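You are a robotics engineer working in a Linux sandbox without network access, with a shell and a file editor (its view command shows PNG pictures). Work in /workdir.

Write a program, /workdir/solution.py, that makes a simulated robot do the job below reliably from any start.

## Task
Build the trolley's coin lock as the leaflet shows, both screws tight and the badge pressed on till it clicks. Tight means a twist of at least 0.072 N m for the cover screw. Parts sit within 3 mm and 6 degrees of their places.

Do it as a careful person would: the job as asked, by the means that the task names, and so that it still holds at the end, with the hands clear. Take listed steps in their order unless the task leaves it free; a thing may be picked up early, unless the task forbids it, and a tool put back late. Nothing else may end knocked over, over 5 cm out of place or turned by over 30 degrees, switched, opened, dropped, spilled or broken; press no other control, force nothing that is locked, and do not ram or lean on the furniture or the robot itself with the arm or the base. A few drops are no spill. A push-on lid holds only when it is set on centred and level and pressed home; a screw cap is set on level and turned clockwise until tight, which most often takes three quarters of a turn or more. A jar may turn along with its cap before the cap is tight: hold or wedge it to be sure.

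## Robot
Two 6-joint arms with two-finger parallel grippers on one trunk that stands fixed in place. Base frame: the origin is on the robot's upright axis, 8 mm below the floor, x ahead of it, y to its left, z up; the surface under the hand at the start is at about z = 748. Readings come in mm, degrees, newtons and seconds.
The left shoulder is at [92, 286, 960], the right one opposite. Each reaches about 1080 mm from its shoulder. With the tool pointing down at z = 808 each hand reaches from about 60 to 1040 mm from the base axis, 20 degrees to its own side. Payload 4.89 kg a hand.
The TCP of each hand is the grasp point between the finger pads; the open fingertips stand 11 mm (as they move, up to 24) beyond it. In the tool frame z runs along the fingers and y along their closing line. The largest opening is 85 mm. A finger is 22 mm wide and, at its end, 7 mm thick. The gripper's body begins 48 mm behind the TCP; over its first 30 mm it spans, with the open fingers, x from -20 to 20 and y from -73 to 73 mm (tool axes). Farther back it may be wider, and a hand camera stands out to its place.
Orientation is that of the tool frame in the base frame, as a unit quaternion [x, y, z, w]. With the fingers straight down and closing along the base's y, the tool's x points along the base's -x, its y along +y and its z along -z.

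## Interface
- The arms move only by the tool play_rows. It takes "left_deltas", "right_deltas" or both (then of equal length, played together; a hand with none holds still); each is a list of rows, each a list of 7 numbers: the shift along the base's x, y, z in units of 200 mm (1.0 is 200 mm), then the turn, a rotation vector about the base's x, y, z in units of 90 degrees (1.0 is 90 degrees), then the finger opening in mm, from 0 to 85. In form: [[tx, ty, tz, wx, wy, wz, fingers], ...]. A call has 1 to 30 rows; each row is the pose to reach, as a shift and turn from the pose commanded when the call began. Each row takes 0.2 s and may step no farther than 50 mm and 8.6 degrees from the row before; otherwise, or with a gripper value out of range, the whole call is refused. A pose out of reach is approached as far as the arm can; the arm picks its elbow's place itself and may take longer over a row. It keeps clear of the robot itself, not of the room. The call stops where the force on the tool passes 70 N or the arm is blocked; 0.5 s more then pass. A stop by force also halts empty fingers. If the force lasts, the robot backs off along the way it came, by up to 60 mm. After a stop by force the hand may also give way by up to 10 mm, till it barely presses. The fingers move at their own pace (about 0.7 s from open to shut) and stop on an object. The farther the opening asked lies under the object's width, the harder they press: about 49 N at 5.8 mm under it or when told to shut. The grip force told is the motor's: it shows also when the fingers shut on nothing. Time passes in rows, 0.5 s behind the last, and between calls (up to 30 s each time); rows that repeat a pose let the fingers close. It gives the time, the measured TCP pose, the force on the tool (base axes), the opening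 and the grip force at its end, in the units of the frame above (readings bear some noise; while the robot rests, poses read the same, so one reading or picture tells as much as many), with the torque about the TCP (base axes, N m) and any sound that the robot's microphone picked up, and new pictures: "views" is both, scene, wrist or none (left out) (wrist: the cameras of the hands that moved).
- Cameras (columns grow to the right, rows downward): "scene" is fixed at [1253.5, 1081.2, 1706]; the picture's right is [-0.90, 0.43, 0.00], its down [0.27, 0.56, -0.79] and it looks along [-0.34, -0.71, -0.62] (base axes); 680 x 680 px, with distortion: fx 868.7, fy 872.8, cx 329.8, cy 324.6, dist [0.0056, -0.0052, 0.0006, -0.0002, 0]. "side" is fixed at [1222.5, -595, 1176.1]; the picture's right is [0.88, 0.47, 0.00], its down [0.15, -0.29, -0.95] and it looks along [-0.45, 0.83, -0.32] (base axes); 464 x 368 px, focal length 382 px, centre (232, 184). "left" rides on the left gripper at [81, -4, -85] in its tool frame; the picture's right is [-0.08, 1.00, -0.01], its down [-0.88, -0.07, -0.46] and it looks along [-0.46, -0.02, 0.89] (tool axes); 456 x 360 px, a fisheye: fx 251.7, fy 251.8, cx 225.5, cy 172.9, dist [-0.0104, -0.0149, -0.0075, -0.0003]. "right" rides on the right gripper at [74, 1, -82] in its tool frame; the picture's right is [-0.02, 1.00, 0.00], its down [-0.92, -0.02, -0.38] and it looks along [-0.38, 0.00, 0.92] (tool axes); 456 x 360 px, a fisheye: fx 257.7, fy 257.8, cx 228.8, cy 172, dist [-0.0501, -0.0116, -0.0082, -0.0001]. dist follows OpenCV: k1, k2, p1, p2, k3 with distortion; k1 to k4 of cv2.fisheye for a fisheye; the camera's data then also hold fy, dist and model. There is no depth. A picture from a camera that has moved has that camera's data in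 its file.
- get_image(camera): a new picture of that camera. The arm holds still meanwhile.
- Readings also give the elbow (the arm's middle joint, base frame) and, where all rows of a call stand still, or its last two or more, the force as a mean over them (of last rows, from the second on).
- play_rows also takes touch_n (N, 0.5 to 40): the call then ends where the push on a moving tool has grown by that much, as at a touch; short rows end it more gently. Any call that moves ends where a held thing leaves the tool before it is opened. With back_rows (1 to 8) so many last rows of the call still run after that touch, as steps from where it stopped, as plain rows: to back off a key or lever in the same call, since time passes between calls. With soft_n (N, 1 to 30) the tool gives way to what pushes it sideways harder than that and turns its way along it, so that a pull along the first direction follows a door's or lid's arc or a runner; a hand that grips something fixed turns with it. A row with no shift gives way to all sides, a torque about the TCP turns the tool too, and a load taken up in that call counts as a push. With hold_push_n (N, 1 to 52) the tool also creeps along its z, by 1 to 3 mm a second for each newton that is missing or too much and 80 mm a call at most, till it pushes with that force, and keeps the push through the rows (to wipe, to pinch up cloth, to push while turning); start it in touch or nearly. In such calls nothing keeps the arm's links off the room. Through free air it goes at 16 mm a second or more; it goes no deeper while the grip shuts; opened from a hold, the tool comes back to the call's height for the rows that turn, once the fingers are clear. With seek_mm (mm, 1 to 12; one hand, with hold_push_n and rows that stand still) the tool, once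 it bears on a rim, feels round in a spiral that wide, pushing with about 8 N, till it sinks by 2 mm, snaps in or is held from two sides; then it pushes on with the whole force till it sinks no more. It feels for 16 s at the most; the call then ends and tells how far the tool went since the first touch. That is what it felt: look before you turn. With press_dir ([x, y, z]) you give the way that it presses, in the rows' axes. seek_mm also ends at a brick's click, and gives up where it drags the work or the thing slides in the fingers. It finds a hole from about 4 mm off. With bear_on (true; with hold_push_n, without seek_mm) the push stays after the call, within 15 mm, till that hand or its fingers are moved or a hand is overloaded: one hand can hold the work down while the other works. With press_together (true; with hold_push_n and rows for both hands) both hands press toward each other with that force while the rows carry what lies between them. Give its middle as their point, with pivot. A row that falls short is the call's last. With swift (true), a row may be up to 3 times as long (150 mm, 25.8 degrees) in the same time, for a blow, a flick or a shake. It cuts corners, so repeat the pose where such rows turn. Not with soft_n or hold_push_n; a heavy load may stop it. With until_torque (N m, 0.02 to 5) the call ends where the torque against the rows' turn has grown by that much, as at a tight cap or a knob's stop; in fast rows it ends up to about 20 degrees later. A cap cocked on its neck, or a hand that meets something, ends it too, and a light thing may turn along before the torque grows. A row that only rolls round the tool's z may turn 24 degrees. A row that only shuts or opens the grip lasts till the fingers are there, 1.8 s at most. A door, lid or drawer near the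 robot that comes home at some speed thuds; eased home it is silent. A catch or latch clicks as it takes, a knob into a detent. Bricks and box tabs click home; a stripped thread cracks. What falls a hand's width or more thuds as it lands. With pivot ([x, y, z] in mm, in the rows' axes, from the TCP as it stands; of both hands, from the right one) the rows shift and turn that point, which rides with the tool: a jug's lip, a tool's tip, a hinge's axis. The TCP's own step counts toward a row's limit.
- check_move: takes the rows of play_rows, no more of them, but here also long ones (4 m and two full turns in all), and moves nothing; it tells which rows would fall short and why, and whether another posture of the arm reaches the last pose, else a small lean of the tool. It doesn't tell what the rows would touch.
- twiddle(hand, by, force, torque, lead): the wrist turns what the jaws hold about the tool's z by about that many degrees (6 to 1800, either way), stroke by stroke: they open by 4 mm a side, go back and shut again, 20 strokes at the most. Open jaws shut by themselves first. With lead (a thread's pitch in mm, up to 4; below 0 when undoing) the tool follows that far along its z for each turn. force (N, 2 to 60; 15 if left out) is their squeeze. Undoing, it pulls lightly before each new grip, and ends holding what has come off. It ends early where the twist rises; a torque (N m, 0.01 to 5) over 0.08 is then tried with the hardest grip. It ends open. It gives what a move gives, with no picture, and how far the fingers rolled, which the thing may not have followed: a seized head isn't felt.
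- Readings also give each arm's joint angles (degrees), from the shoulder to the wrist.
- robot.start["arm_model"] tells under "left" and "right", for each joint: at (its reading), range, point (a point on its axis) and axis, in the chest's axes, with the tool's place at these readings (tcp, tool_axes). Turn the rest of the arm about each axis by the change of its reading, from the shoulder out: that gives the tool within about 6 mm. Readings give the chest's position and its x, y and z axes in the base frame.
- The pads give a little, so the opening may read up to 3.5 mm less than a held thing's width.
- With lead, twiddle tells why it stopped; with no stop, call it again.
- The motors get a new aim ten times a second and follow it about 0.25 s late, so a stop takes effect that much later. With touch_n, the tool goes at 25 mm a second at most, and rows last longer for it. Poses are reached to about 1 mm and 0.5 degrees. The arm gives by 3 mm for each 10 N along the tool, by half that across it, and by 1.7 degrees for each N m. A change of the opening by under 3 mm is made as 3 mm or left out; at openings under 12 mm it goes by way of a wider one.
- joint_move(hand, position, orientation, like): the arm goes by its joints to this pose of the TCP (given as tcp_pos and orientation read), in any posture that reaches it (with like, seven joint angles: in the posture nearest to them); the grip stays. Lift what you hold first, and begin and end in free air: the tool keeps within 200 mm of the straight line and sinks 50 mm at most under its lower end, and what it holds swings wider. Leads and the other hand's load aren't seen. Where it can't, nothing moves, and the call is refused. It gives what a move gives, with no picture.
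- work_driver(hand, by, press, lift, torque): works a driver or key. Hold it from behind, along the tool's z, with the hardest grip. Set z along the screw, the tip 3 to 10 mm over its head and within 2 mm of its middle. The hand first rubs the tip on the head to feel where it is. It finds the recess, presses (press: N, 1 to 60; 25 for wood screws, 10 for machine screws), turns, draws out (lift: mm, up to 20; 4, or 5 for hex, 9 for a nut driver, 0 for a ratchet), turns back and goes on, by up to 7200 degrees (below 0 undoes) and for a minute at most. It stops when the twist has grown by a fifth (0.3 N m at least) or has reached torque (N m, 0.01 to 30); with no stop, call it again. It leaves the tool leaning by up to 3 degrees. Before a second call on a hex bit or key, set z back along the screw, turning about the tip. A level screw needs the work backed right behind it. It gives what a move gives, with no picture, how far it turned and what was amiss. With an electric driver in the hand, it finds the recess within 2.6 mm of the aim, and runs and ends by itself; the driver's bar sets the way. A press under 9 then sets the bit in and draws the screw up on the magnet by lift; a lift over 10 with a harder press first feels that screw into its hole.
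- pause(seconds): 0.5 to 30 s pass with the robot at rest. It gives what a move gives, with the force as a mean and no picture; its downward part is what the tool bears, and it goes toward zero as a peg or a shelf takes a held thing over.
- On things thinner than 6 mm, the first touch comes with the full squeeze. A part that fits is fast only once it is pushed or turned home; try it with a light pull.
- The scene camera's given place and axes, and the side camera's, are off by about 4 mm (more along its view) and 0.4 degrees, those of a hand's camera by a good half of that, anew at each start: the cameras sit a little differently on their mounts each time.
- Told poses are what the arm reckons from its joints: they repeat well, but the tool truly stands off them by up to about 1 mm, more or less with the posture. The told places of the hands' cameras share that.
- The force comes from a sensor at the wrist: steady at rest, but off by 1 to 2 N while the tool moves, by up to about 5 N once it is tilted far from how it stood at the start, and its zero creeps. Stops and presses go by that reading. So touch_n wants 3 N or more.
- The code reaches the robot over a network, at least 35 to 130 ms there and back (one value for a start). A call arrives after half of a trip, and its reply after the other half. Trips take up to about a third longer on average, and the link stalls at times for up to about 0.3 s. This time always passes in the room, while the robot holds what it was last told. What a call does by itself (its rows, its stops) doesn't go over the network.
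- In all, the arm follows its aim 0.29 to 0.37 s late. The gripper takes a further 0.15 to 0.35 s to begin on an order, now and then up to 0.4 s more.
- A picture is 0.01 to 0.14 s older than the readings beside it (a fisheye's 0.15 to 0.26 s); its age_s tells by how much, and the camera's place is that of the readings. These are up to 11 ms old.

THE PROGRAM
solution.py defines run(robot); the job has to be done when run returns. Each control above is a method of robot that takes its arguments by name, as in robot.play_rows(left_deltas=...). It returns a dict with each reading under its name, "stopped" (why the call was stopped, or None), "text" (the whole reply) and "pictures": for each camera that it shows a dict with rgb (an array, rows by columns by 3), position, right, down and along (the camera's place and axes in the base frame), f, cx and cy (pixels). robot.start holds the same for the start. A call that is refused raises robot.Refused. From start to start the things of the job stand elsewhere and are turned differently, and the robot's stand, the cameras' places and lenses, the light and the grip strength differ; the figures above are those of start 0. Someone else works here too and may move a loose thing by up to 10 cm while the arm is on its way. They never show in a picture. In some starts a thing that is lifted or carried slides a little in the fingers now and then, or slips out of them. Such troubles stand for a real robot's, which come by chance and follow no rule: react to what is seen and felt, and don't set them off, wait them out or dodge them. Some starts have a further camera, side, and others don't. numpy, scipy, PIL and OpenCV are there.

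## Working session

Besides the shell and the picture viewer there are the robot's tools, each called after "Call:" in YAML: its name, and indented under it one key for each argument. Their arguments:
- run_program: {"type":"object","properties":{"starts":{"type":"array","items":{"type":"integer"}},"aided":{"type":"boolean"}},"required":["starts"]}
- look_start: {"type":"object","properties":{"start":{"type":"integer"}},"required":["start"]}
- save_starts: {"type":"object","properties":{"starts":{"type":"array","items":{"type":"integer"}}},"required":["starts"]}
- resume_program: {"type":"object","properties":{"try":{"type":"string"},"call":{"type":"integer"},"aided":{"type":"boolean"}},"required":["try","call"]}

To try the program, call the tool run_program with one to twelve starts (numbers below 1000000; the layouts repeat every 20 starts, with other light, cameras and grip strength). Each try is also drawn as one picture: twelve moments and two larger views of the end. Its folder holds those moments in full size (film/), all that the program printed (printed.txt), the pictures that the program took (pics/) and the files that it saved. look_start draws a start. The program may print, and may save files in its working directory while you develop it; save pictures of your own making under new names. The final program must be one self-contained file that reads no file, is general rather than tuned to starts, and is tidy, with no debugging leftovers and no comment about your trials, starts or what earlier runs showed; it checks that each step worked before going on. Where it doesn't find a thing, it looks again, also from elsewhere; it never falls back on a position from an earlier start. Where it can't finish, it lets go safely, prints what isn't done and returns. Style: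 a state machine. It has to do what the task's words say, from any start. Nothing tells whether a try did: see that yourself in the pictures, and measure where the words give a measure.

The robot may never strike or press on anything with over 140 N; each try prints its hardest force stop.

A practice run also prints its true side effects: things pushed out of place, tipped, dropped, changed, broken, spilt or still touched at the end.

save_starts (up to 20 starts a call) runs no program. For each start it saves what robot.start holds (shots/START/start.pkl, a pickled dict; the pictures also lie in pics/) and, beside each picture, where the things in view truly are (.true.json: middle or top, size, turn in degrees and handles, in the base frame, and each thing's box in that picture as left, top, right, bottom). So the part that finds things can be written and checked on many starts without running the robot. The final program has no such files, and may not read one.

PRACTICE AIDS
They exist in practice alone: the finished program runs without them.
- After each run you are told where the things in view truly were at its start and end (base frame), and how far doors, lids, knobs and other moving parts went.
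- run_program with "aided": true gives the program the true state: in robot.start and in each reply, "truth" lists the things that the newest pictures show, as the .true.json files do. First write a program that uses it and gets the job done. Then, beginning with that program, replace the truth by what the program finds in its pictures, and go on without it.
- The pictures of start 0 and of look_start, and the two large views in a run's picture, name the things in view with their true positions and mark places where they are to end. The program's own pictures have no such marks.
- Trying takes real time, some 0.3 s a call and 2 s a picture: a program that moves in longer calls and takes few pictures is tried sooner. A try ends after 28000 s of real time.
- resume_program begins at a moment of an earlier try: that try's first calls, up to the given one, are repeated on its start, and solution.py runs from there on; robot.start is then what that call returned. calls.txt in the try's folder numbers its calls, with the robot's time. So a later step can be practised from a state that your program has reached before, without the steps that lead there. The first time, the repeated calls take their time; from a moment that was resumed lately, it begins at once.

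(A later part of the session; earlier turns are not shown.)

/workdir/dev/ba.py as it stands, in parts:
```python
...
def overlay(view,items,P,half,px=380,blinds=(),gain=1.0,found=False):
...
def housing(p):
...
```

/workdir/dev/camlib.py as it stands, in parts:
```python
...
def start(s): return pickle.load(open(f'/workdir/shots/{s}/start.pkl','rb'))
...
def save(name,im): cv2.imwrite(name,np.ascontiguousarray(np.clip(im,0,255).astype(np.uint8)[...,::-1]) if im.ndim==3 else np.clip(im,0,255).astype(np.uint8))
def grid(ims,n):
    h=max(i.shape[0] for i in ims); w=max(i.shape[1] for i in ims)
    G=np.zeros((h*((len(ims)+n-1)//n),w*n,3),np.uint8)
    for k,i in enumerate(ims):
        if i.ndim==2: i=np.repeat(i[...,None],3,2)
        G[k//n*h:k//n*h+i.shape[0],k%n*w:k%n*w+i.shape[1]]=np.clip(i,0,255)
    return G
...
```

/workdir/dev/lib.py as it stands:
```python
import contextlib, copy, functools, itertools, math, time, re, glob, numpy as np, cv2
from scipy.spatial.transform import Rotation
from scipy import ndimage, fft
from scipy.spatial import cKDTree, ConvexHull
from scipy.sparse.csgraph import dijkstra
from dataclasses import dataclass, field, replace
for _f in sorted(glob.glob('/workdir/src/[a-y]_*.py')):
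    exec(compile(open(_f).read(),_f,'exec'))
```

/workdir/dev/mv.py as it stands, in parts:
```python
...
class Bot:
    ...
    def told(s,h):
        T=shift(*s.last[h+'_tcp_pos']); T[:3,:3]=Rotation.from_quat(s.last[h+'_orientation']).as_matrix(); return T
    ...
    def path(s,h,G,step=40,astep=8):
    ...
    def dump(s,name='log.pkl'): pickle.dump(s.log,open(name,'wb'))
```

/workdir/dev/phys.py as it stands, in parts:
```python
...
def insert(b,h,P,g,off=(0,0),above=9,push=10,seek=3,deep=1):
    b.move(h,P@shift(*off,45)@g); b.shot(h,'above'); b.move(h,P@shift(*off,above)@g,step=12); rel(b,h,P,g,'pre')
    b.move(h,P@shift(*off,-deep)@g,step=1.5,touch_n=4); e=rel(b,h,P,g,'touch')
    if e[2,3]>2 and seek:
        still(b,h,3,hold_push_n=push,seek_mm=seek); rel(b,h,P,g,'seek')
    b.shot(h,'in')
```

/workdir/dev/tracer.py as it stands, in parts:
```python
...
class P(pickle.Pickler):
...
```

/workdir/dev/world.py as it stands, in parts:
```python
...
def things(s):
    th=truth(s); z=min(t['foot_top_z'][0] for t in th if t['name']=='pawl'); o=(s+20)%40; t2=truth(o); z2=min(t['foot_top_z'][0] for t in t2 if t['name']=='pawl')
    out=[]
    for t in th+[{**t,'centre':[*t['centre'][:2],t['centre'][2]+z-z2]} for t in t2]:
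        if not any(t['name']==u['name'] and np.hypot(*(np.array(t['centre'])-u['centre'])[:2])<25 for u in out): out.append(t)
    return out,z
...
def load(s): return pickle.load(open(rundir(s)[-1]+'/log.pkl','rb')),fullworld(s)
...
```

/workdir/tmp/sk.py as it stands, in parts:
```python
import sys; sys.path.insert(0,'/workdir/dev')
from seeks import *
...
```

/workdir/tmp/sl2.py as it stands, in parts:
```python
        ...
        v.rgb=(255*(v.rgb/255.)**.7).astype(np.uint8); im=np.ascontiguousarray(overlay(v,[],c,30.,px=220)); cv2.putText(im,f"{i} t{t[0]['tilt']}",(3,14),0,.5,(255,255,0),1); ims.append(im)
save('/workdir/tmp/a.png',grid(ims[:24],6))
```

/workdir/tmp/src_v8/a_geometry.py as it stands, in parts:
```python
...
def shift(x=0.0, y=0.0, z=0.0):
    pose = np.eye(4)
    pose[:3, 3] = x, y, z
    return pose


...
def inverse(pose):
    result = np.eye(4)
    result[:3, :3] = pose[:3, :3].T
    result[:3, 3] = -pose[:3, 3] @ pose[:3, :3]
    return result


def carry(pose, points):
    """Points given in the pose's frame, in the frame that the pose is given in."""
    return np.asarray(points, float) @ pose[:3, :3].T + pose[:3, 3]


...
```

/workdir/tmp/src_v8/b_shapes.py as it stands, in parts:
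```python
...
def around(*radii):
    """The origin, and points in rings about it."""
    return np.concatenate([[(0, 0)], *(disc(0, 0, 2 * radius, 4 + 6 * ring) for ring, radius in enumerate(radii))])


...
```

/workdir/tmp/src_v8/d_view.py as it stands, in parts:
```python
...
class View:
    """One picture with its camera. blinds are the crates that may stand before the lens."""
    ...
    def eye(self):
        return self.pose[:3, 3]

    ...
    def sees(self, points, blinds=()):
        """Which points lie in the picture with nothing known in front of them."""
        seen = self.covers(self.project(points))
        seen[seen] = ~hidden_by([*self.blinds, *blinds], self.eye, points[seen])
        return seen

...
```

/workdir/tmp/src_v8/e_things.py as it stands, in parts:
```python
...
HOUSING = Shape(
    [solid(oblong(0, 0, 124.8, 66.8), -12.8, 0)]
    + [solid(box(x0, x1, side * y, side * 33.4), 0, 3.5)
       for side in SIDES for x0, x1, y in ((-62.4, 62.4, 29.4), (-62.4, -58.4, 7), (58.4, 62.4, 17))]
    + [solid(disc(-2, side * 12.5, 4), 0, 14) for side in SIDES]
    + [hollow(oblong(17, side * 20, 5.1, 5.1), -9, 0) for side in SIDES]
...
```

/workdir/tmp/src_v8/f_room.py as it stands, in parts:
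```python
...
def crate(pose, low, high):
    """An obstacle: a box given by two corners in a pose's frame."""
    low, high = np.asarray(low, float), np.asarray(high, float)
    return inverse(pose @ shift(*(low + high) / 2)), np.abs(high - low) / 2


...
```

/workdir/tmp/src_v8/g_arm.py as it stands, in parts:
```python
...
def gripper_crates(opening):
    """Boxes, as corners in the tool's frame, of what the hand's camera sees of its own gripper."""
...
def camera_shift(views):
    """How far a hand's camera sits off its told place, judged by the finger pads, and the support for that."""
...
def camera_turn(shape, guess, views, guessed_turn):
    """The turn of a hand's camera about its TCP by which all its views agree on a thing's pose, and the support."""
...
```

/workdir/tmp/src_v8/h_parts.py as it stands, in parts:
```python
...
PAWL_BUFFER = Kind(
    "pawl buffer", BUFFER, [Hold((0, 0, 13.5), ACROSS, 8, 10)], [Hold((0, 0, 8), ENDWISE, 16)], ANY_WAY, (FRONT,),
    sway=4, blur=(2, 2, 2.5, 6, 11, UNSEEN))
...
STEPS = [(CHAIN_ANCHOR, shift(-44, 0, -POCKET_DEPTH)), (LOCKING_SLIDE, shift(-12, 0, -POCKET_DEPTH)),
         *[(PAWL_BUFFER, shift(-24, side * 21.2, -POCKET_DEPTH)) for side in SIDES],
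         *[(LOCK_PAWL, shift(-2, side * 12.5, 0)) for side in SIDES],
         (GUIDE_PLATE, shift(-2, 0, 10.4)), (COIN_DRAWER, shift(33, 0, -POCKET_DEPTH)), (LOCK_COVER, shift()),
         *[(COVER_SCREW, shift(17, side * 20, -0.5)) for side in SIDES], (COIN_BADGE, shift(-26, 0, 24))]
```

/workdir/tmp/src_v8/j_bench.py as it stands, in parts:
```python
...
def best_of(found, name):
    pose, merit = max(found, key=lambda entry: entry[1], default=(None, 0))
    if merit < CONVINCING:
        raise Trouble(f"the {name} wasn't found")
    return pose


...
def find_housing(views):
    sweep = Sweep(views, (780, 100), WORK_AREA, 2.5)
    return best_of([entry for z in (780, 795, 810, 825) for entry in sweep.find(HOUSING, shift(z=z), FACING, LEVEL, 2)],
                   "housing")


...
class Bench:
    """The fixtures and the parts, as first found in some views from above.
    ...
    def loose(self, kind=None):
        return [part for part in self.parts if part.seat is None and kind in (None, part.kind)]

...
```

```bash
cd /workdir && cmp solution.py tmp/solution_v9.py && cmp solution.py runs/051_start1000/solution.py && echo same; sed -n 1,8p solution.py; grep -n "#" solution.py | grep -v "# ----" | cut -c1-140; grep -n "print(" solution.py
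```

```text
same
"""Builds the trolley's coin lock.

It seats the parts in the leaflet's order, tightens both screws with the electric driver and presses the badge on.
Things are found by fitting their edges to the pictures of the hand cameras, and seated by touch.
The class Job at the end is the state machine; all that stands before it serves its states.
"""

import contextlib
24:# Poses: 4 x 4 matrices, in mm and degrees
109:# Shapes: upright prisms that are added or cut away, and their edges
270:# An arm's kinematics and the room that it takes up
340:# Pictures, and fitting a shape's edges to them
543:# Searching pictures for a shape
660:# The things of the job. A part's frame is the one it has in the lock:
661:# x toward the drawer, z up, with the origin on its underside.
723:# The gripper's bulk, the obstacles, and routes between them
857:# Driving one arm
1037:# The kinds of part, how the fingers may hold them, and the leaflet's steps
1158:# Choosing an arm and a grasp
1435:# What is known of the table and the things on it
1750:# The two arms at the bench: one works while the other waits aside
1950:            # It turns freely in its socket, so it has to come to rest between the fingers first.
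1968:# The job, as a state machine: each state does one thing and returns the next
2117:            # Once it is in the hand, the cover hides most of the housing.
2024:                print(f"Trouble: {trouble}")
2280:        print("Not done:", ", ".join(undone + ["press the badge on"]))
```

Call:
run_program:
  starts: [1010,1011,1012,1013,1014,1015,1016,1017,1018,1019]

```text
start 1010: the program ran to its end; ended at 3436 s after 1665 calls; force stops 0; side effects: none; picture: runs/053_start1010/film.png
truly, at the start (base frame, mm): coin drawer middle [877.0, -229.0, 747.0], turned 61.0 degrees; locking slide middle [982.0, -229.0, 747.0], turned 51.0 degrees; chain anchor middle [808.0, -374.0, 747.0], turned 71.0 degrees; pawl buffer middle [903.0, 128.0, 750.0], turned 83.0 degrees; pawl middle [780.0, -239.0, 745.0], turned 89.0 degrees; pawl buffer middle [908.0, 173.0, 750.0], turned 83.0 degrees; pawl middle [784.0, -301.0, 745.0], turned 91.0 degrees; guide plate middle [953.0, 275.0, 744.0], turned 91.0 degrees; lock cover middle [687.0, 157.0, 753.0], turned 93.0 degrees; cover screw middle [892.0, 39.0, 759.0], turned 83.0 degrees; cover screw middle [897.0, 84.0, 759.0], turned 83.0 degrees; coin badge middle [724.0, -423.0, 745.0], turned 8.0 degrees; electric cross screwdriver middle [769.0, 262.0, 898.0], turned 83.0 degrees; way bar (green end pushed in: it drives in; red: o middle [773.0, 262.0, 848.0], slid to 5.0 (shut -5.0, open 5.0); leaflet middle [586.0, -102.0, 873.0], turned 86.0 degrees; cross screwdriver middle [776.0, 347.0, 840.0], turned 83.0 degrees
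truly, at the end (base frame, mm): coin drawer middle [877.0, -229.0, 747.0], turned 61.0 degrees; locking slide middle [758.0, -56.0, 802.0], turned 83.0 degrees; chain anchor middle [714.0, -51.0, 802.0], turned 83.0 degrees; pawl buffer middle [903.0, 128.0, 750.0], turned 83.0 degrees; pawl middle [780.0, -239.0, 745.0], turned 89.0 degrees; pawl buffer middle [804.0, 15.0, 743.0], turned 14.0 degrees; pawl middle [784.0, -301.0, 745.0], turned 91.0 degrees; guide plate middle [953.0, 275.0, 744.0], turned 91.0 degrees; lock cover middle [687.0, 157.0, 753.0], turned 93.0 degrees; cover screw middle [892.0, 39.0, 759.0], turned 83.0 degrees; cover screw middle [897.0, 84.0, 759.0], turned 83.0 degrees; coin badge middle [724.0, -423.0, 745.0], turned 8.0 degrees; stock carton middle [488.0, -496.0, 794.0], turned 72.0 degrees; stock carton middle [611.0, 476.0, 779.0], turned 91.0 degrees; electric cross screwdriver middle [769.0, 262.0, 898.0], turned 83.0 degrees; cross screwdriver middle [776.0, 347.0, 840.0], turned 83.0 degrees
truly, parts that move: way bar (green end pushed in: it drives in; red: o slides from -5 (shut) to 5 (open) mm: 5 at the start, 5 to 5 on the way, 5 at the end; electric cross screwdriver shaft turns from 0 (shut) to 360 (open) degrees: 0 at the start, 0 to 0 on the way, 0 at the end
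Trouble: what the left hand held slipped out
Trouble: the pawl buffer wasn't found
Trouble: the pawl buffer wasn't found
Trouble: the pawl buffer wasn't found
Trouble: the pawl buffer wasn't found
Trouble: the pawl buffer wasn't found
Trouble: the pawl buffer wasn't found
Trouble: the pawl buffer wasn't found
Trouble: the pawl buffer wasn't found
Trouble: the pawl buffer wasn't found
Trouble: the pawl buffer wasn't found
Not done: seat the pawl buffer, seat the pawl buffer, seat the pawl, seat the pawl, seat the guide plate, seat the coin drawer, seat the lock cover, seat the cover screw, seat the cover screw, seat the coin badge, tighten a cover screw, tighten a cover screw, press the badge on

start 1011: the program ran to its end; ended at 1137 s after 488 calls; force stops 0; side effects: none; picture: runs/053_start1011/film.png
truly, at the start (base frame, mm): coin drawer middle [993.0, -52.0, 755.0], turned 106.0 degrees; locking slide middle [711.0, -32.0, 755.0], turned -103.0 degrees; chain anchor middle [933.0, -127.0, 755.0], turned 145.0 degrees; pawl buffer middle [857.0, 336.0, 759.0], turned 97.0 degrees; pawl middle [816.0, -73.0, 753.0], turned 59.0 degrees; pawl buffer middle [852.0, 381.0, 759.0], turned 97.0 degrees; pawl middle [759.0, 506.0, 753.0], turned 3.0 degrees; guide plate middle [976.0, -230.0, 753.0], turned 106.0 degrees; lock cover middle [655.0, 313.0, 762.0], turned 105.0 degrees; cover screw middle [869.0, 247.0, 767.0], turned 97.0 degrees; cover screw middle [863.0, 292.0, 767.0], turned 97.0 degrees; coin badge middle [830.0, -144.0, 753.0], turned 162.0 degrees; electric cross screwdriver middle [695.0, 433.0, 907.0], turned 97.0 degrees; cross screwdriver middle [681.0, 517.0, 849.0], turned 97.0 degrees; way bar (green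 end pushed in: it drives in; red: o middle [699.0, 434.0, 856.0], slid to 5.0 (shut -5.0, open 5.0); electric cross screwdriver shaft middle [694.0, 433.0, 803.0], turned to 0.0 degrees (shut 0.0, open 360.0)
truly, at the end (base frame, mm): coin drawer middle [818.0, 129.0, 810.0], turned 97.0 degrees; locking slide middle [762.0, 122.0, 810.0], turned -83.0 degrees; chain anchor middle [719.0, 116.0, 810.0], turned 97.0 degrees; pawl middle [759.0, 135.0, 813.0], turned 98.0 degrees; guide plate middle [761.0, 122.0, 823.0], turned 97.0 degrees; lock cover middle [774.0, 123.0, 822.0], turned 97.0 degrees; cover screw middle [788.0, 146.0, 820.0], turned -7.0 degrees; cover screw middle [794.0, 106.0, 820.0], turned -22.0 degrees; coin badge middle [748.0, 120.0, 838.0], turned 98.0 degrees; electric cross screwdriver middle [696.0, 433.0, 907.0], turned 98.0 degrees; cross screwdriver middle [681.0, 517.0, 849.0], turned 97.0 degrees; way bar (green end pushed in: it drives in; red: o middle [700.0, 434.0, 856.0], slid to 5.0 (shut -5.0, open 5.0); stock carton middle [619.0, -409.0, 801.0], turned 111.0 degrees; stock carton middle [469.0, 596.0, 787.0], turned 136.0 degrees; electric cross screwdriver shaft middle [694.0, 433.0, 803.0], turned to -3809.4 degrees (shut 0.0, open 360.0)
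truly, parts that move: way bar (green end pushed in: it drives in; red: o slides from -5 (shut) to 5 (open) mm: 5 at the start, 5 to 5 on the way, 5 at the end; electric cross screwdriver shaft turns from 0 (shut) to 360 (open) degrees: 0 at the start, -3809.4 to 0 on the way, -3809.4 at the end
Trouble: what the right hand held slipped out
Trouble: what the right hand held slipped out

start 1012: the program ran to its end; ended at 927 s after 395 calls; force stops 0; side effects: none; picture: runs/053_start1012/film.png
truly, at the start (base frame, mm): coin drawer middle [1018.0, -88.0, 746.0], turned 94.0 degrees; locking slide middle [929.0, -153.0, 746.0], turned 124.0 degrees; chain anchor middle [794.0, 464.0, 746.0], turned -179.0 degrees; pawl buffer middle [882.0, 294.0, 749.0], turned 95.0 degrees; pawl middle [744.0, -50.0, 743.0], turned 77.0 degrees; pawl buffer middle [878.0, 339.0, 749.0], turned 95.0 degrees; pawl middle [836.0, -146.0, 743.0], turned -68.0 degrees; guide plate middle [830.0, -243.0, 743.0], turned 72.0 degrees; lock cover middle [795.0, 283.0, 752.0], turned 74.0 degrees; cover screw middle [890.0, 204.0, 758.0], turned 95.0 degrees; cover screw middle [886.0, 249.0, 758.0], turned 95.0 degrees; coin badge middle [752.0, -129.0, 744.0], turned -161.0 degrees; electric cross screwdriver middle [723.0, 398.0, 897.0], turned 95.0 degrees; way bar (green end pushed in: it drives in; red: o middle [728.0, 398.0, 847.0], slid to 5.0 (shut -5.0, open 5.0); cross screwdriver middle [713.0, 482.0, 839.0], turned 95.0 degrees; electric cross screwdriver shaft middle [722.0, 398.0, 793.0], turned to 0.0 degrees (shut 0.0, open 360.0)
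truly, at the end (base frame, mm): coin drawer middle [833.0, 89.0, 801.0], turned 94.0 degrees; locking slide middle [777.0, 84.0, 801.0], turned 95.0 degrees; chain anchor middle [734.0, 80.0, 801.0], turned 95.0 degrees; pawl middle [777.0, 71.0, 803.0], turned 95.0 degrees; pawl middle [775.0, 96.0, 803.0], turned 95.0 degrees; guide plate middle [776.0, 84.0, 814.0], turned 95.0 degrees; lock cover middle [790.0, 84.0, 812.0], turned 95.0 degrees; cover screw middle [805.0, 106.0, 810.0], turned -12.0 degrees; cover screw middle [808.0, 66.0, 810.0], turned -8.0 degrees; coin badge middle [764.0, 82.0, 828.0], turned 95.0 degrees; electric cross screwdriver middle [723.0, 397.0, 897.0], turned 96.0 degrees; cross screwdriver middle [713.0, 482.0, 839.0], turned 95.0 degrees; stock carton middle [575.0, -467.0, 791.0], turned 93.0 degrees; way bar (green end pushed in: it drives in; red: o middle [728.0, 398.0, 847.0], slid to 5.0 (shut -5.0, open 5.0); stock carton middle [507.0, 567.0, 777.0], turned 132.0 degrees; electric cross screwdriver shaft middle [722.0, 397.0, 793.0], turned to -3884.6 degrees (shut 0.0, open 360.0)
truly, parts that move: way bar (green end pushed in: it drives in; red: o slides from -5 (shut) to 5 (open) mm: 5 at the start, 5 to 5 on the way, 5 at the end; electric cross screwdriver shaft turns from 0 (shut) to 360 (open) degrees: 0 at the start, -3884.6 to 0 on the way, -3884.6 at the end

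start 1013: the program ran to its end; ended at 783 s after 343 calls; force stops 0; side effects: none; picture: runs/053_start1013/film.png
truly, at the start (base frame, mm): coin drawer middle [809.0, -209.0, 746.0], turned 71.0 degrees; locking slide middle [718.0, -168.0, 746.0], turned 64.0 degrees; chain anchor middle [912.0, -216.0, 746.0], turned 66.0 degrees; pawl buffer middle [894.0, 210.0, 750.0], turned 88.0 degrees; pawl middle [850.0, -112.0, 744.0], turned 105.0 degrees; pawl buffer middle [895.0, 255.0, 750.0], turned 88.0 degrees; pawl middle [796.0, -349.0, 744.0], turned 72.0 degrees; guide plate middle [725.0, -346.0, 744.0], turned 88.0 degrees; lock cover middle [774.0, 183.0, 753.0], turned 65.0 degrees; cover screw middle [891.0, 120.0, 759.0], turned 88.0 degrees; cover screw middle [893.0, 165.0, 759.0], turned 88.0 degrees; coin badge middle [983.0, 237.0, 744.0], turned 142.0 degrees; electric cross screwdriver middle [748.0, 332.0, 898.0], turned 88.0 degrees; way bar (green end pushed in: it drives in; red: o middle [753.0, 332.0, 847.0], slid to 5.0 (shut -5.0, open 5.0); cross screwdriver middle [748.0, 417.0, 840.0], turned 88.0 degrees; electric cross screwdriver shaft middle [748.0, 332.0, 794.0], turned to 0.0 degrees (shut 0.0, open 360.0)
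truly, at the end (base frame, mm): coin drawer middle [822.0, 12.0, 801.0], turned 88.0 degrees; locking slide middle [767.0, 14.0, 801.0], turned -92.0 degrees; chain anchor middle [722.0, 15.0, 801.0], turned 88.0 degrees; pawl middle [764.0, 2.0, 804.0], turned 88.0 degrees; pawl middle [765.0, 26.0, 804.0], turned 88.0 degrees; guide plate middle [765.0, 14.0, 814.0], turned 88.0 degrees; lock cover middle [779.0, 13.0, 813.0], turned 88.0 degrees; cover screw middle [796.0, 33.0, 811.0], turned -34.0 degrees; cover screw middle [795.0, -7.0, 811.0], turned -31.0 degrees; coin badge middle [753.0, 14.0, 829.0], turned 88.0 degrees; stock carton middle [522.0, -450.0, 794.0], turned 125.0 degrees; electric cross screwdriver middle [747.0, 331.0, 898.0], turned 88.0 degrees; stock carton middle [547.0, 493.0, 782.0], turned 53.0 degrees; cross screwdriver middle [748.0, 417.0, 840.0], turned 88.0 degrees; way bar (green end pushed in: it drives in; red: o middle [752.0, 331.0, 848.0], slid to 5.0 (shut -5.0, open 5.0)
truly, parts that move: way bar (green end pushed in: it drives in; red: o slides from -5 (shut) to 5 (open) mm: 5 at the start, 5 to 5 on the way, 5 at the end; electric cross screwdriver shaft turns from 0 (shut) to 360 (open) degrees: 0 at the start, -3919.6 to 0 on the way, -3919.6 at the end

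start 1014: the program ran to its end; ended at 963 s after 413 calls; force stops 0; side effects: none; picture: runs/053_start1014/film.png
truly, at the start (base frame, mm): coin drawer middle [778.0, -83.0, 750.0], turned 92.0 degrees; locking slide middle [889.0, 65.0, 750.0], turned -119.0 degrees; chain anchor middle [1012.0, -121.0, 750.0], turned 132.0 degrees; pawl buffer middle [839.0, 348.0, 754.0], turned 98.0 degrees; pawl middle [801.0, -25.0, 748.0], turned -119.0 degrees; pawl buffer middle [833.0, 392.0, 754.0], turned 98.0 degrees; pawl middle [889.0, 2.0, 748.0], turned 76.0 degrees; guide plate middle [820.0, -172.0, 748.0], turned 101.0 degrees; lock cover middle [654.0, 318.0, 756.0], turned 75.0 degrees; cover screw middle [852.0, 259.0, 762.0], turned 98.0 degrees; cover screw middle [846.0, 303.0, 762.0], turned 98.0 degrees; coin badge middle [778.0, 391.0, 748.0], turned 90.0 degrees; electric cross screwdriver middle [675.0, 443.0, 902.0], turned 98.0 degrees; way bar (green end pushed in: it drives in; red: o middle [680.0, 443.0, 851.0], slid to 5.0 (shut -5.0, open 5.0); cross screwdriver middle [660.0, 526.0, 844.0], turned 98.0 degrees; electric cross screwdriver shaft middle [674.0, 442.0, 798.0], turned to 0.0 degrees (shut 0.0, open 360.0)
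truly, at the end (base frame, mm): coin drawer middle [802.0, 141.0, 805.0], turned 98.0 degrees; locking slide middle [748.0, 132.0, 805.0], turned -81.0 degrees; chain anchor middle [704.0, 126.0, 805.0], turned 98.0 degrees; pawl middle [744.0, 144.0, 808.0], turned 99.0 degrees; pawl middle [748.0, 119.0, 808.0], turned 98.0 degrees; guide plate middle [746.0, 131.0, 818.0], turned 99.0 degrees; lock cover middle [759.0, 134.0, 816.0], turned 98.0 degrees; cover screw middle [773.0, 156.0, 814.0], turned -4.0 degrees; cover screw middle [779.0, 117.0, 814.0], turned -5.0 degrees; coin badge middle [734.0, 131.0, 833.0], turned 99.0 degrees; electric cross screwdriver middle [675.0, 442.0, 902.0], turned 98.0 degrees; cross screwdriver middle [660.0, 526.0, 844.0], turned 98.0 degrees; way bar (green end pushed in: it drives in; red: o middle [680.0, 443.0, 851.0], slid to 5.0 (shut -5.0, open 5.0); stock carton middle [588.0, -386.0, 799.0], turned 134.0 degrees; electric cross screwdriver shaft middle [674.0, 442.0, 798.0], turned to -3882.0 degrees (shut 0.0, open 360.0); stock carton middle [462.0, 608.0, 784.0], turned 75.0 degrees
truly, parts that move: way bar (green end pushed in: it drives in; red: o slides from -5 (shut) to 5 (open) mm: 5 at the start, 5 to 5 on the way, 5 at the end; electric cross screwdriver shaft turns from 0 (shut) to 360 (open) degrees: 0 at the start, -3882 to 0 on the way, -3882 at the end

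start 1015: the program ran to its end; ended at 803 s after 352 calls; force stops 0; side effects: none; picture: runs/053_start1015/film.png
truly, at the start (base frame, mm): coin drawer middle [872.0, -172.0, 754.0], turned 66.0 degrees; locking slide middle [846.0, -369.0, 754.0], turned 68.0 degrees; chain anchor middle [807.0, 119.0, 754.0], turned 180.0 degrees; pawl buffer middle [903.0, 109.0, 758.0], turned 82.0 degrees; pawl middle [935.0, -288.0, 752.0], turned 39.0 degrees; pawl buffer middle [909.0, 154.0, 758.0], turned 82.0 degrees; pawl middle [782.0, -262.0, 752.0], turned 84.0 degrees; guide plate middle [700.0, -359.0, 752.0], turned 80.0 degrees; lock cover middle [684.0, 135.0, 761.0], turned 68.0 degrees; cover screw middle [891.0, 20.0, 766.0], turned 82.0 degrees; cover screw middle [897.0, 64.0, 766.0], turned 82.0 degrees; coin badge middle [718.0, -255.0, 752.0], turned -43.0 degrees; leaflet middle [550.0, -166.0, 890.0], turned 80.0 degrees; electric cross screwdriver middle [771.0, 245.0, 906.0], turned 82.0 degrees; way bar (green end pushed in: it drives in; red: o middle [776.0, 245.0, 855.0], slid to 5.0 (shut -5.0, open 5.0); stock carton middle [421.0, -520.0, 799.0], turned 82.0 degrees
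truly, at the end (base frame, mm): coin drawer middle [811.0, -80.0, 809.0], turned 83.0 degrees; locking slide middle [755.0, -73.0, 809.0], turned 82.0 degrees; chain anchor middle [712.0, -68.0, 809.0], turned 83.0 degrees; pawl buffer middle [741.0, -92.0, 810.0], turned 22.0 degrees; pawl middle [752.0, -85.0, 812.0], turned 82.0 degrees; pawl buffer middle [747.0, -51.0, 810.0], turned 144.0 degrees; pawl middle [756.0, -61.0, 812.0], turned 83.0 degrees; guide plate middle [754.0, -72.0, 822.0], turned 82.0 degrees; lock cover middle [768.0, -74.0, 821.0], turned 82.0 degrees; cover screw middle [782.0, -97.0, 819.0], turned -31.0 degrees; cover screw middle [787.0, -57.0, 819.0], turned -121.0 degrees; coin badge middle [742.0, -71.0, 837.0], turned 83.0 degrees; stock carton middle [421.0, -520.0, 799.0], turned 82.0 degrees; stock carton middle [602.0, 458.0, 786.0], turned 86.0 degrees; leaflet middle [550.0, -166.0, 890.0], turned 80.0 degrees; electric cross screwdriver middle [772.0, 245.0, 906.0], turned 82.0 degrees
truly, parts that move: way bar (green end pushed in: it drives in; red: o slides from -5 (shut) to 5 (open) mm: 5 at the start, 5 to 5 on the way, 5 at the end; electric cross screwdriver shaft turns from 0 (shut) to 360 (open) degrees: 0 at the start, -3908.1 to 0 on the way, -3908.1 at the end

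start 1016: the program ran to its end; ended at 759 s after 329 calls; force stops 0; side effects: none; picture: runs/053_start1016/film.png
truly, at the start (base frame, mm): coin drawer middle [907.0, -189.0, 750.0], turned 98.0 degrees; locking slide middle [803.0, -317.0, 750.0], turned 84.0 degrees; chain anchor middle [825.0, -398.0, 750.0], turned 67.0 degrees; pawl buffer middle [919.0, 116.0, 754.0], turned 82.0 degrees; pawl middle [738.0, -212.0, 748.0], turned 45.0 degrees; pawl buffer middle [925.0, 161.0, 754.0], turned 82.0 degrees; pawl middle [714.0, -250.0, 748.0], turned 116.0 degrees; guide plate middle [746.0, -354.0, 748.0], turned 51.0 degrees; lock cover middle [688.0, 140.0, 757.0], turned 62.0 degrees; cover screw middle [906.0, 27.0, 762.0], turned 82.0 degrees; cover screw middle [912.0, 72.0, 762.0], turned 82.0 degrees; coin badge middle [864.0, 165.0, 748.0], turned 72.0 degrees; electric cross screwdriver middle [789.0, 254.0, 902.0], turned 82.0 degrees; leaflet middle [518.0, -223.0, 866.0], turned 80.0 degrees; way bar (green end pushed in: it drives in; red: o middle [793.0, 254.0, 851.0], slid to 5.0 (shut -5.0, open 5.0); cross screwdriver middle [799.0, 339.0, 844.0], turned 82.0 degrees
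truly, at the end (base frame, mm): coin drawer middle [824.0, -72.0, 805.0], turned 82.0 degrees; locking slide middle [769.0, -63.0, 805.0], turned -98.0 degrees; chain anchor middle [725.0, -57.0, 805.0], turned 80.0 degrees; pawl middle [765.0, -76.0, 808.0], turned 82.0 degrees; pawl middle [769.0, -51.0, 808.0], turned 81.0 degrees; guide plate middle [767.0, -63.0, 818.0], turned 82.0 degrees; lock cover middle [780.0, -65.0, 817.0], turned 81.0 degrees; cover screw middle [800.0, -48.0, 815.0], turned -16.0 degrees; cover screw middle [795.0, -88.0, 815.0], turned -106.0 degrees; coin badge middle [755.0, -61.0, 833.0], turned 81.0 degrees; stock carton middle [470.0, -533.0, 801.0], turned 77.0 degrees; leaflet middle [518.0, -223.0, 866.0], turned 80.0 degrees; stock carton middle [631.0, 465.0, 783.0], turned 73.0 degrees; electric cross screwdriver middle [789.0, 252.0, 902.0], turned 82.0 degrees; cross screwdriver middle [799.0, 339.0, 844.0], turned 82.0 degrees
truly, parts that move: way bar (green end pushed in: it drives in; red: o slides from -5 (shut) to 5 (open) mm: 5 at the start, 5 to 5 on the way, 5 at the end; electric cross screwdriver shaft turns from 0 (shut) to 360 (open) degrees: 0 at the start, -3892.7 to 0 on the way, -3892.7 at the end

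start 1017: the program ran to its end; ended at 902 s after 395 calls; force stops 0; side effects: none; picture: runs/053_start1017/film.png
truly, at the start (base frame, mm): coin drawer middle [883.0, -285.0, 756.0], turned 106.0 degrees; locking slide middle [934.0, -400.0, 756.0], turned 63.0 degrees; chain anchor middle [938.0, 283.0, 756.0], turned -136.0 degrees; pawl buffer middle [914.0, 139.0, 760.0], turned 84.0 degrees; pawl middle [766.0, -214.0, 754.0], turned 72.0 degrees; pawl buffer middle [918.0, 184.0, 760.0], turned 84.0 degrees; pawl middle [797.0, -310.0, 754.0], turned 80.0 degrees; guide plate middle [689.0, -380.0, 754.0], turned 107.0 degrees; lock cover middle [785.0, 169.0, 762.0], turned 121.0 degrees; cover screw middle [905.0, 49.0, 768.0], turned 84.0 degrees; cover screw middle [909.0, 94.0, 768.0], turned 84.0 degrees; coin badge middle [988.0, -246.0, 754.0], turned -56.0 degrees; electric cross screwdriver middle [778.0, 271.0, 908.0], turned 84.0 degrees; stock carton middle [499.0, -503.0, 806.0], turned 121.0 degrees; way bar (green end pushed in: it drives in; red: o middle [782.0, 271.0, 857.0], slid to 5.0 (shut -5.0, open 5.0); cross screwdriver middle [784.0, 356.0, 850.0], turned 84.0 degrees
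truly, at the end (base frame, mm): coin drawer middle [827.0, -53.0, 811.0], turned 84.0 degrees; locking slide middle [772.0, -47.0, 811.0], turned 84.0 degrees; chain anchor middle [728.0, -43.0, 811.0], turned 84.0 degrees; pawl middle [768.0, -60.0, 814.0], turned 84.0 degrees; pawl middle [771.0, -34.0, 814.0], turned 83.0 degrees; guide plate middle [770.0, -48.0, 824.0], turned 84.0 degrees; lock cover middle [784.0, -49.0, 822.0], turned 84.0 degrees; cover screw middle [799.0, -70.0, 820.0], turned -13.0 degrees; cover screw middle [803.0, -31.0, 820.0], turned -137.0 degrees; coin badge middle [758.0, -46.0, 839.0], turned 84.0 degrees; stock carton middle [499.0, -503.0, 806.0], turned 121.0 degrees; stock carton middle [614.0, 481.0, 790.0], turned 28.0 degrees; electric cross screwdriver middle [778.0, 269.0, 908.0], turned 84.0 degrees; cross screwdriver middle [784.0, 356.0, 850.0], turned 84.0 degrees
truly, parts that move: way bar (green end pushed in: it drives in; red: o slides from -5 (shut) to 5 (open) mm: 5 at the start, 5 to 5 on the way, 5 at the end; electric cross screwdriver shaft turns from 0 (shut) to 360 (open) degrees: 0 at the start, -3890.1 to 0 on the way, -3890.1 at the end
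Trouble: the guide plate didn't go in
Trouble: what the right hand held slipped out

start 1018: the program ran to its end; ended at 961 s after 397 calls; force stops 0; side effects: none; picture: runs/053_start1018/film.png
truly, at the start (base frame, mm): coin drawer middle [868.0, 13.0, 740.0], turned 110.0 degrees; locking slide middle [896.0, -138.0, 740.0], turned 78.0 degrees; chain anchor middle [849.0, -93.0, 740.0], turned 85.0 degrees; pawl buffer middle [865.0, 302.0, 743.0], turned 94.0 degrees; pawl middle [789.0, 448.0, 738.0], turned -143.0 degrees; pawl buffer middle [862.0, 347.0, 743.0], turned 94.0 degrees; pawl middle [771.0, -150.0, 738.0], turned 104.0 degrees; guide plate middle [681.0, -157.0, 737.0], turned 75.0 degrees; lock cover middle [737.0, 319.0, 746.0], turned 103.0 degrees; cover screw middle [872.0, 213.0, 752.0], turned 94.0 degrees; cover screw middle [869.0, 257.0, 752.0], turned 94.0 degrees; coin badge middle [832.0, -130.0, 738.0], turned -3.0 degrees; electric cross screwdriver middle [708.0, 408.0, 891.0], turned 94.0 degrees; way bar (green end pushed in: it drives in; red: o middle [713.0, 409.0, 841.0], slid to 5.0 (shut -5.0, open 5.0); cross screwdriver middle [699.0, 493.0, 833.0], turned 94.0 degrees; electric cross screwdriver shaft middle [707.0, 408.0, 787.0], turned to 0.0 degrees (shut 0.0, open 360.0)
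truly, at the end (base frame, mm): coin drawer middle [814.0, 98.0, 795.0], turned 93.0 degrees; locking slide middle [758.0, 94.0, 795.0], turned 94.0 degrees; chain anchor middle [714.0, 91.0, 795.0], turned 94.0 degrees; pawl buffer middle [748.0, 72.0, 795.0], turned 169.0 degrees; pawl middle [758.0, 81.0, 798.0], turned 96.0 degrees; pawl buffer middle [745.0, 114.0, 795.0], turned 170.0 degrees; pawl middle [756.0, 106.0, 798.0], turned 95.0 degrees; guide plate middle [757.0, 94.0, 808.0], turned 94.0 degrees; lock cover middle [771.0, 95.0, 806.0], turned 94.0 degrees; cover screw middle [786.0, 116.0, 804.0], turned -27.0 degrees; cover screw middle [789.0, 76.0, 804.0], turned -10.0 degrees; coin badge middle [745.0, 93.0, 822.0], turned 94.0 degrees; electric cross screwdriver middle [710.0, 409.0, 891.0], turned 94.0 degrees; cross screwdriver middle [699.0, 493.0, 833.0], turned 94.0 degrees; stock carton middle [568.0, -424.0, 785.0], turned 71.0 degrees; way bar (green end pushed in: it drives in; red: o middle [714.0, 409.0, 841.0], slid to 5.0 (shut -5.0, open 5.0)
truly, parts that move: way bar (green end pushed in: it drives in; red: o slides from -5 (shut) to 5 (open) mm: 5 at the start, 5 to 5 on the way, 5 at the end; electric cross screwdriver shaft turns from 0 (shut) to 360 (open) degrees: 0 at the start, -3886.9 to 0 on the way, -3886.9 at the end

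start 1019: the program ran to its end; ended at 944 s after 415 calls; force stops 0; side effects: none; picture: runs/053_start1019/film.png
truly, at the start (base frame, mm): coin drawer middle [812.0, -239.0, 744.0], turned 114.0 degrees; locking slide middle [939.0, -146.0, 744.0], turned -69.0 degrees; chain anchor middle [778.0, -391.0, 744.0], turned 109.0 degrees; pawl buffer middle [923.0, 159.0, 747.0], turned 90.0 degrees; pawl middle [989.0, 155.0, 741.0], turned -37.0 degrees; pawl buffer middle [923.0, 204.0, 747.0], turned 90.0 degrees; pawl middle [712.0, -188.0, 741.0], turned 113.0 degrees; guide plate middle [944.0, -295.0, 741.0], turned 82.0 degrees; lock cover middle [684.0, 164.0, 750.0], turned 98.0 degrees; cover screw middle [922.0, 69.0, 756.0], turned 90.0 degrees; cover screw middle [923.0, 114.0, 756.0], turned 90.0 degrees; coin badge middle [1009.0, -273.0, 742.0], turned -14.0 degrees; leaflet middle [557.0, -170.0, 876.0], turned 87.0 degrees; electric cross screwdriver middle [775.0, 278.0, 895.0], turned 90.0 degrees; way bar (green end pushed in: it drives in; red: o middle [780.0, 278.0, 845.0], slid to 5.0 (shut -5.0, open 5.0); cross screwdriver middle [774.0, 363.0, 837.0], turned 90.0 degrees
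truly, at the end (base frame, mm): coin drawer middle [855.0, -41.0, 799.0], turned 89.0 degrees; locking slide middle [799.0, -40.0, 799.0], turned -92.0 degrees; chain anchor middle [755.0, -39.0, 799.0], turned 89.0 degrees; pawl buffer middle [787.0, -61.0, 799.0], turned 59.0 degrees; pawl middle [797.0, -52.0, 801.0], turned 89.0 degrees; pawl buffer middle [787.0, -19.0, 799.0], turned 45.0 degrees; pawl middle [797.0, -28.0, 801.0], turned 90.0 degrees; guide plate middle [797.0, -40.0, 812.0], turned 89.0 degrees; lock cover middle [812.0, -40.0, 810.0], turned 90.0 degrees; cover screw middle [828.0, -60.0, 808.0], turned -5.0 degrees; cover screw middle [829.0, -20.0, 808.0], turned -107.0 degrees; coin badge middle [786.0, -40.0, 826.0], turned 90.0 degrees; stock carton middle [529.0, -536.0, 791.0], turned 93.0 degrees; stock carton middle [557.0, 436.0, 774.0], turned 70.0 degrees; electric cross screwdriver middle [775.0, 277.0, 895.0], turned 90.0 degrees; cross screwdriver middle [774.0, 363.0, 837.0], turned 90.0 degrees
truly, parts that move: way bar (green end pushed in: it drives in; red: o slides from -5 (shut) to 5 (open) mm: 5 at the start, 5 to 5 on the way, 5 at the end; electric cross screwdriver shaft turns from 0 (shut) to 360 (open) degrees: 0 at the start, -3792.2 to 0 on the way, -3792.2 at the end
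Trouble: the cover screw didn't go in
```

```bash
cd /workdir; ls runs/053_start1010/pics | sed -n '1,4p;57,66p' | tr '\n' ' '; cat runs/053_start1010/pics/$(ls runs/053_start1010/pics | grep json | sed -n 30p) | tr -d ' \n' | cut -c1-700; echo; sed -n 1,58p src/d_view.py
```

```text
000_left.json 000_left.png 000_right.json 000_right.png 093_right.json 093_right.png 1000_right.json 1000_right.png 1002_right.json 1002_right.png 1004_right.json 1004_right.png 1006_right.json 1006_right.png {"position":[825.4,170.6,950.3],"right":[0.9007,-0.3811,0.2089],"down":[-0.434,-0.813,0.3881],"along":[0.0219,-0.4402,-0.8976],"f":267.2,"cx":235.8,"cy":182.5,"fy":267.3,"dist":[-0.0597,-0.0209,-0.0038,0.0004],"model":"fisheye","age_s":0.256}

# ---------------------------------------------------------------------------
# Pictures, and fitting a shape's edges to them
# ---------------------------------------------------------------------------

COLOUR_WHEEL = np.array([[1, 0], [-0.5, 0.866], [-0.5, -0.866]])
SLOPE_GAIN = 32


class View:
    """One picture with its camera. blinds are the crates that may stand before the lens."""

    def __init__(self, picture, correction=np.eye(4), blinds=()):
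        self.rgb = np.asarray(picture["rgb"], np.uint8)
        self.told = shift(*picture["position"])
        left, _, right = np.linalg.svd(np.array([picture[axis] for axis in ("right", "down", "along")], float).T)
        self.told[:3, :3] = left @ right
        self.pose = self.told @ correction
        self.focal = np.array([picture["f"], picture.get("fy", picture["f"])], float)
        self.centre = np.array([picture["cx"], picture["cy"]], float)
        self.fisheye = picture.get("model") == "fisheye"
        self.dist = np.r_[picture.get("dist", []), np.zeros(5)][:5]
        self.blinds = list(blinds)
        smooth = cv2.GaussianBlur(self.rgb.astype(np.float32), (0, 0), 0.5)
        self.slopes = [np.int16(cv2.Scharr(smooth, -1, *order)) for order in ((1, 0), (0, 1))]

    @property
    def eye(self):
        return self.pose[:3, 3]

    def within(self, frame):
        """The same picture, with its camera given in another frame."""
        other = copy.copy(self)
        other.pose, other.blinds = inverse(frame) @ self.pose, [(into @ frame, half) for into, half in self.blinds]
        return other

    def project(self, points, pose=None):
        local = carry(inverse(self.pose if pose is None else pose), points)
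        k = self.dist
        if self.fisheye:
            radius = np.maximum(np.hypot(local[..., 0], local[..., 1]), 1e-9)
            angle = np.minimum(np.arctan2(radius, local[..., 2]), 1.3)
            square = angle * angle
            bent = angle * (1 + square * (k[0] + square * (k[1] + square * (k[2] + square * k[3]))))
            return local[..., :2] * (bent / radius)[..., None] * self.focal + self.centre
        depth = np.maximum(local[..., 2], 1e-6)
        x, y = np.clip(local[..., 0] / depth, -1.2, 1.2), np.clip(local[..., 1] / depth, -1.2, 1.2)
        square = x * x + y * y
        gain = 1 + square * (k[0] + square * (k[1] + square * k[4]))
        bent = [x * gain + 2 * k[2] * x * y + k[3] * (square + 2 * x * x),
                y * gain + 2 * k[3] * x * y + k[2] * (square + 2 * y * y)]
        return np.stack(bent, -1) * self.focal + self.centre

    def covers(self, pixels, margin=3):
        """Which pixels lie in the picture and, for a fisheye, in its lit circle."""
        size = np.array(self.rgb.shape[1::-1])
        inside = ((pixels > margin) & (pixels < size - 1 - margin)).all(-1)
        return inside & (norm(pixels - self.centre) < 0.51 * size[0] - margin) if self.fisheye else inside
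```

Call:
save_starts:
  starts: [1010]

```text
shots/1010: start.pkl, pics/000_scene.true.json, pics/000_right.true.json, pics/000_left.true.json, pics/000_side.true.json
```

```bash
cd /workdir && sed -n '/^class Arm/,/def call/p' src/g_arm.py; grep -n "def look" -A22 src/g_arm.py
```

```text
class Arm:
    """One arm with its gripper and camera. readings is shared by both arms and holds the newest reply."""

    def __init__(self, robot, hand, readings):
        self.robot, self.hand, self.readings = robot, hand, readings
        self.linkage = Linkage(readings["arm_model"][hand], np.array(readings["chest position"], float))
        self.aim, self.opening = self.tool, WIDEST
        self.mount = inverse(self.tool) @ View(self.picture()).told
        self.side = np.sign(self.linkage.base[1])
        self.correction, self.sounds = np.eye(4), ""

    def reading(self, name):
        return np.array(self.readings[f"{self.hand}_{name}"], float)

    @property
    def tool(self):
        pose = shift(*self.reading("tcp_pos"))
        pose[:3, :3] = Rotation.from_quat(self.reading("orientation")).as_matrix()
        return pose

    @property
    def width(self):
        return float(np.clip(self.reading("grip_width"), 0, WIDEST))

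    def balls(self, opening=None):
        return gripper_balls(self.width if opening is None else opening, self.mount[:3, 3])

    def call(self, control, **arguments):
175:    def look(self):
176-        view = View(self.picture(), self.correction, [crate(self.tool, *ends) for ends in gripper_crates(self.width)])
177-        view.tool, view.width = self.tool, self.width
178-        return view
```

```bash
cd /workdir && cat > dev/plain.py <<'E'
"views of an untraced run: plainviews(run,start) -> (bench, [views]) (needs save_starts of that start)"
from world import *
import json,os
def plainviews(run,s,upto=400):
    st=pickle.load(open(f'/workdir/shots/{s}/start.pkl','rb')); M={}
    for h in('left','right'):
        T=shift(*st[h+'_tcp_pos']); T[:3,:3]=Rotation.from_quat(st[h+'_orientation']).as_matrix(); M[h]=inverse(T)@View(st['pictures'][h]).told
    fs=sorted((int(os.path.basename(f).split('_')[0]),f) for f in glob.glob(f'/workdir/runs/{run}_start{s}/pics/*t.json')); V=[]
    for i,(n,f) in enumerate([e for e in fs if 2<e[0]<=upto]):
        p=json.load(open(f)); p['rgb']=cv2.imread(f[:-4]+'png')[...,::-1].copy(); h=f[:-5].split('_')[-1]; T=View(p).told@inverse(M[h]); w=[85,50,20,85,85,85,85][i%7] if i<14 else 0
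        v=View(p,np.eye(4),[crate(T,*e) for e in gripper_crates(w)]); v.tool,v.width,v.key,v.idx=T,w,h,n; V.append(v)
    S={h:[v for v in V[:14] if v.key==h] for h in M}; C={h:camera_shift(S[h][:3])[0] for h in M}
    for v in V: v.pose=v.told@C[v.key]
    H=find_housing(V[:14])
    for h in M: C[h]=C[h]@best_of([camera_turn(HOUSING,H,S[h],g) for g in around(.4)],'')
    for v in V: v.pose=v.told@C[v.key]
    return Bench(H,V[:14]),V
E
cat > tmp/t1.py <<'E'
import sys; sys.path.insert(0,'/workdir/dev')
from plain import *
import tracer
B,V=plainviews('053',1010,300)
for kind,seat in STEPS[:2]: p=B.loose(kind)[0]; p.pose,p.seat=B.housing@seat,seat
p=B.loose(PAWL_BUFFER)[1]; p.known=False
with open('tmp/e1010.pkl','wb') as f: tracer.P(f).dump((B,V,p))
t=np.array([804,15,743.]); print(carry(inverse(B.housing),t)); ims=[]
for v in V[14:]:
    if v.idx>100 and v.sees(t[None]).all() and len(ims)<18:
        v.rgb=(255*(v.rgb/255.)**.7).astype(np.uint8); im=np.ascontiguousarray(overlay(v,[],t,35,px=200)); cv2.putText(im,f'{v.idx} {int(v.sees(t[None],B.things())[0])}',(3,14),0,.5,(255,255,0),1); ims.append(im)
save('/workdir/tmp/a.png',grid(ims,6)); print([v.idx for v in V[14:]])
E
python tmp/t1.py
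```

```text
.  search cover[687 156]3/0 drawer[ 877 -228]-28/0 badge[ 724 -423]-81/0 plate[953 274]1/0 anchor[ 808 -373]-21/0 slide[ 982 -228]-40/0 pawl[ 784 -300]1/0 pawl[ 781 -238]-1/0
[ 25.6  75.8 -55.6]
[49, 55, 59, 67, 73, 76, 81, 85, 93, 100, 104, 107, 116, 121, 123, 128, 131, 140, 143, 145, 147, 149, 152, 154, 156, 159, 162, 171, 174, 177, 185, 187, 190, 192, 195, 197, 199, 202, 205, 213, 215, 217, 219, 221, 224, 227, 229, 231, 233, 235, 237, 240, 242, 245, 253, 255, 257, 259, 262, 264, 266, 269, 271, 273, 275, 277, 280, 282, 284, 286, 288, 292, 300]
```

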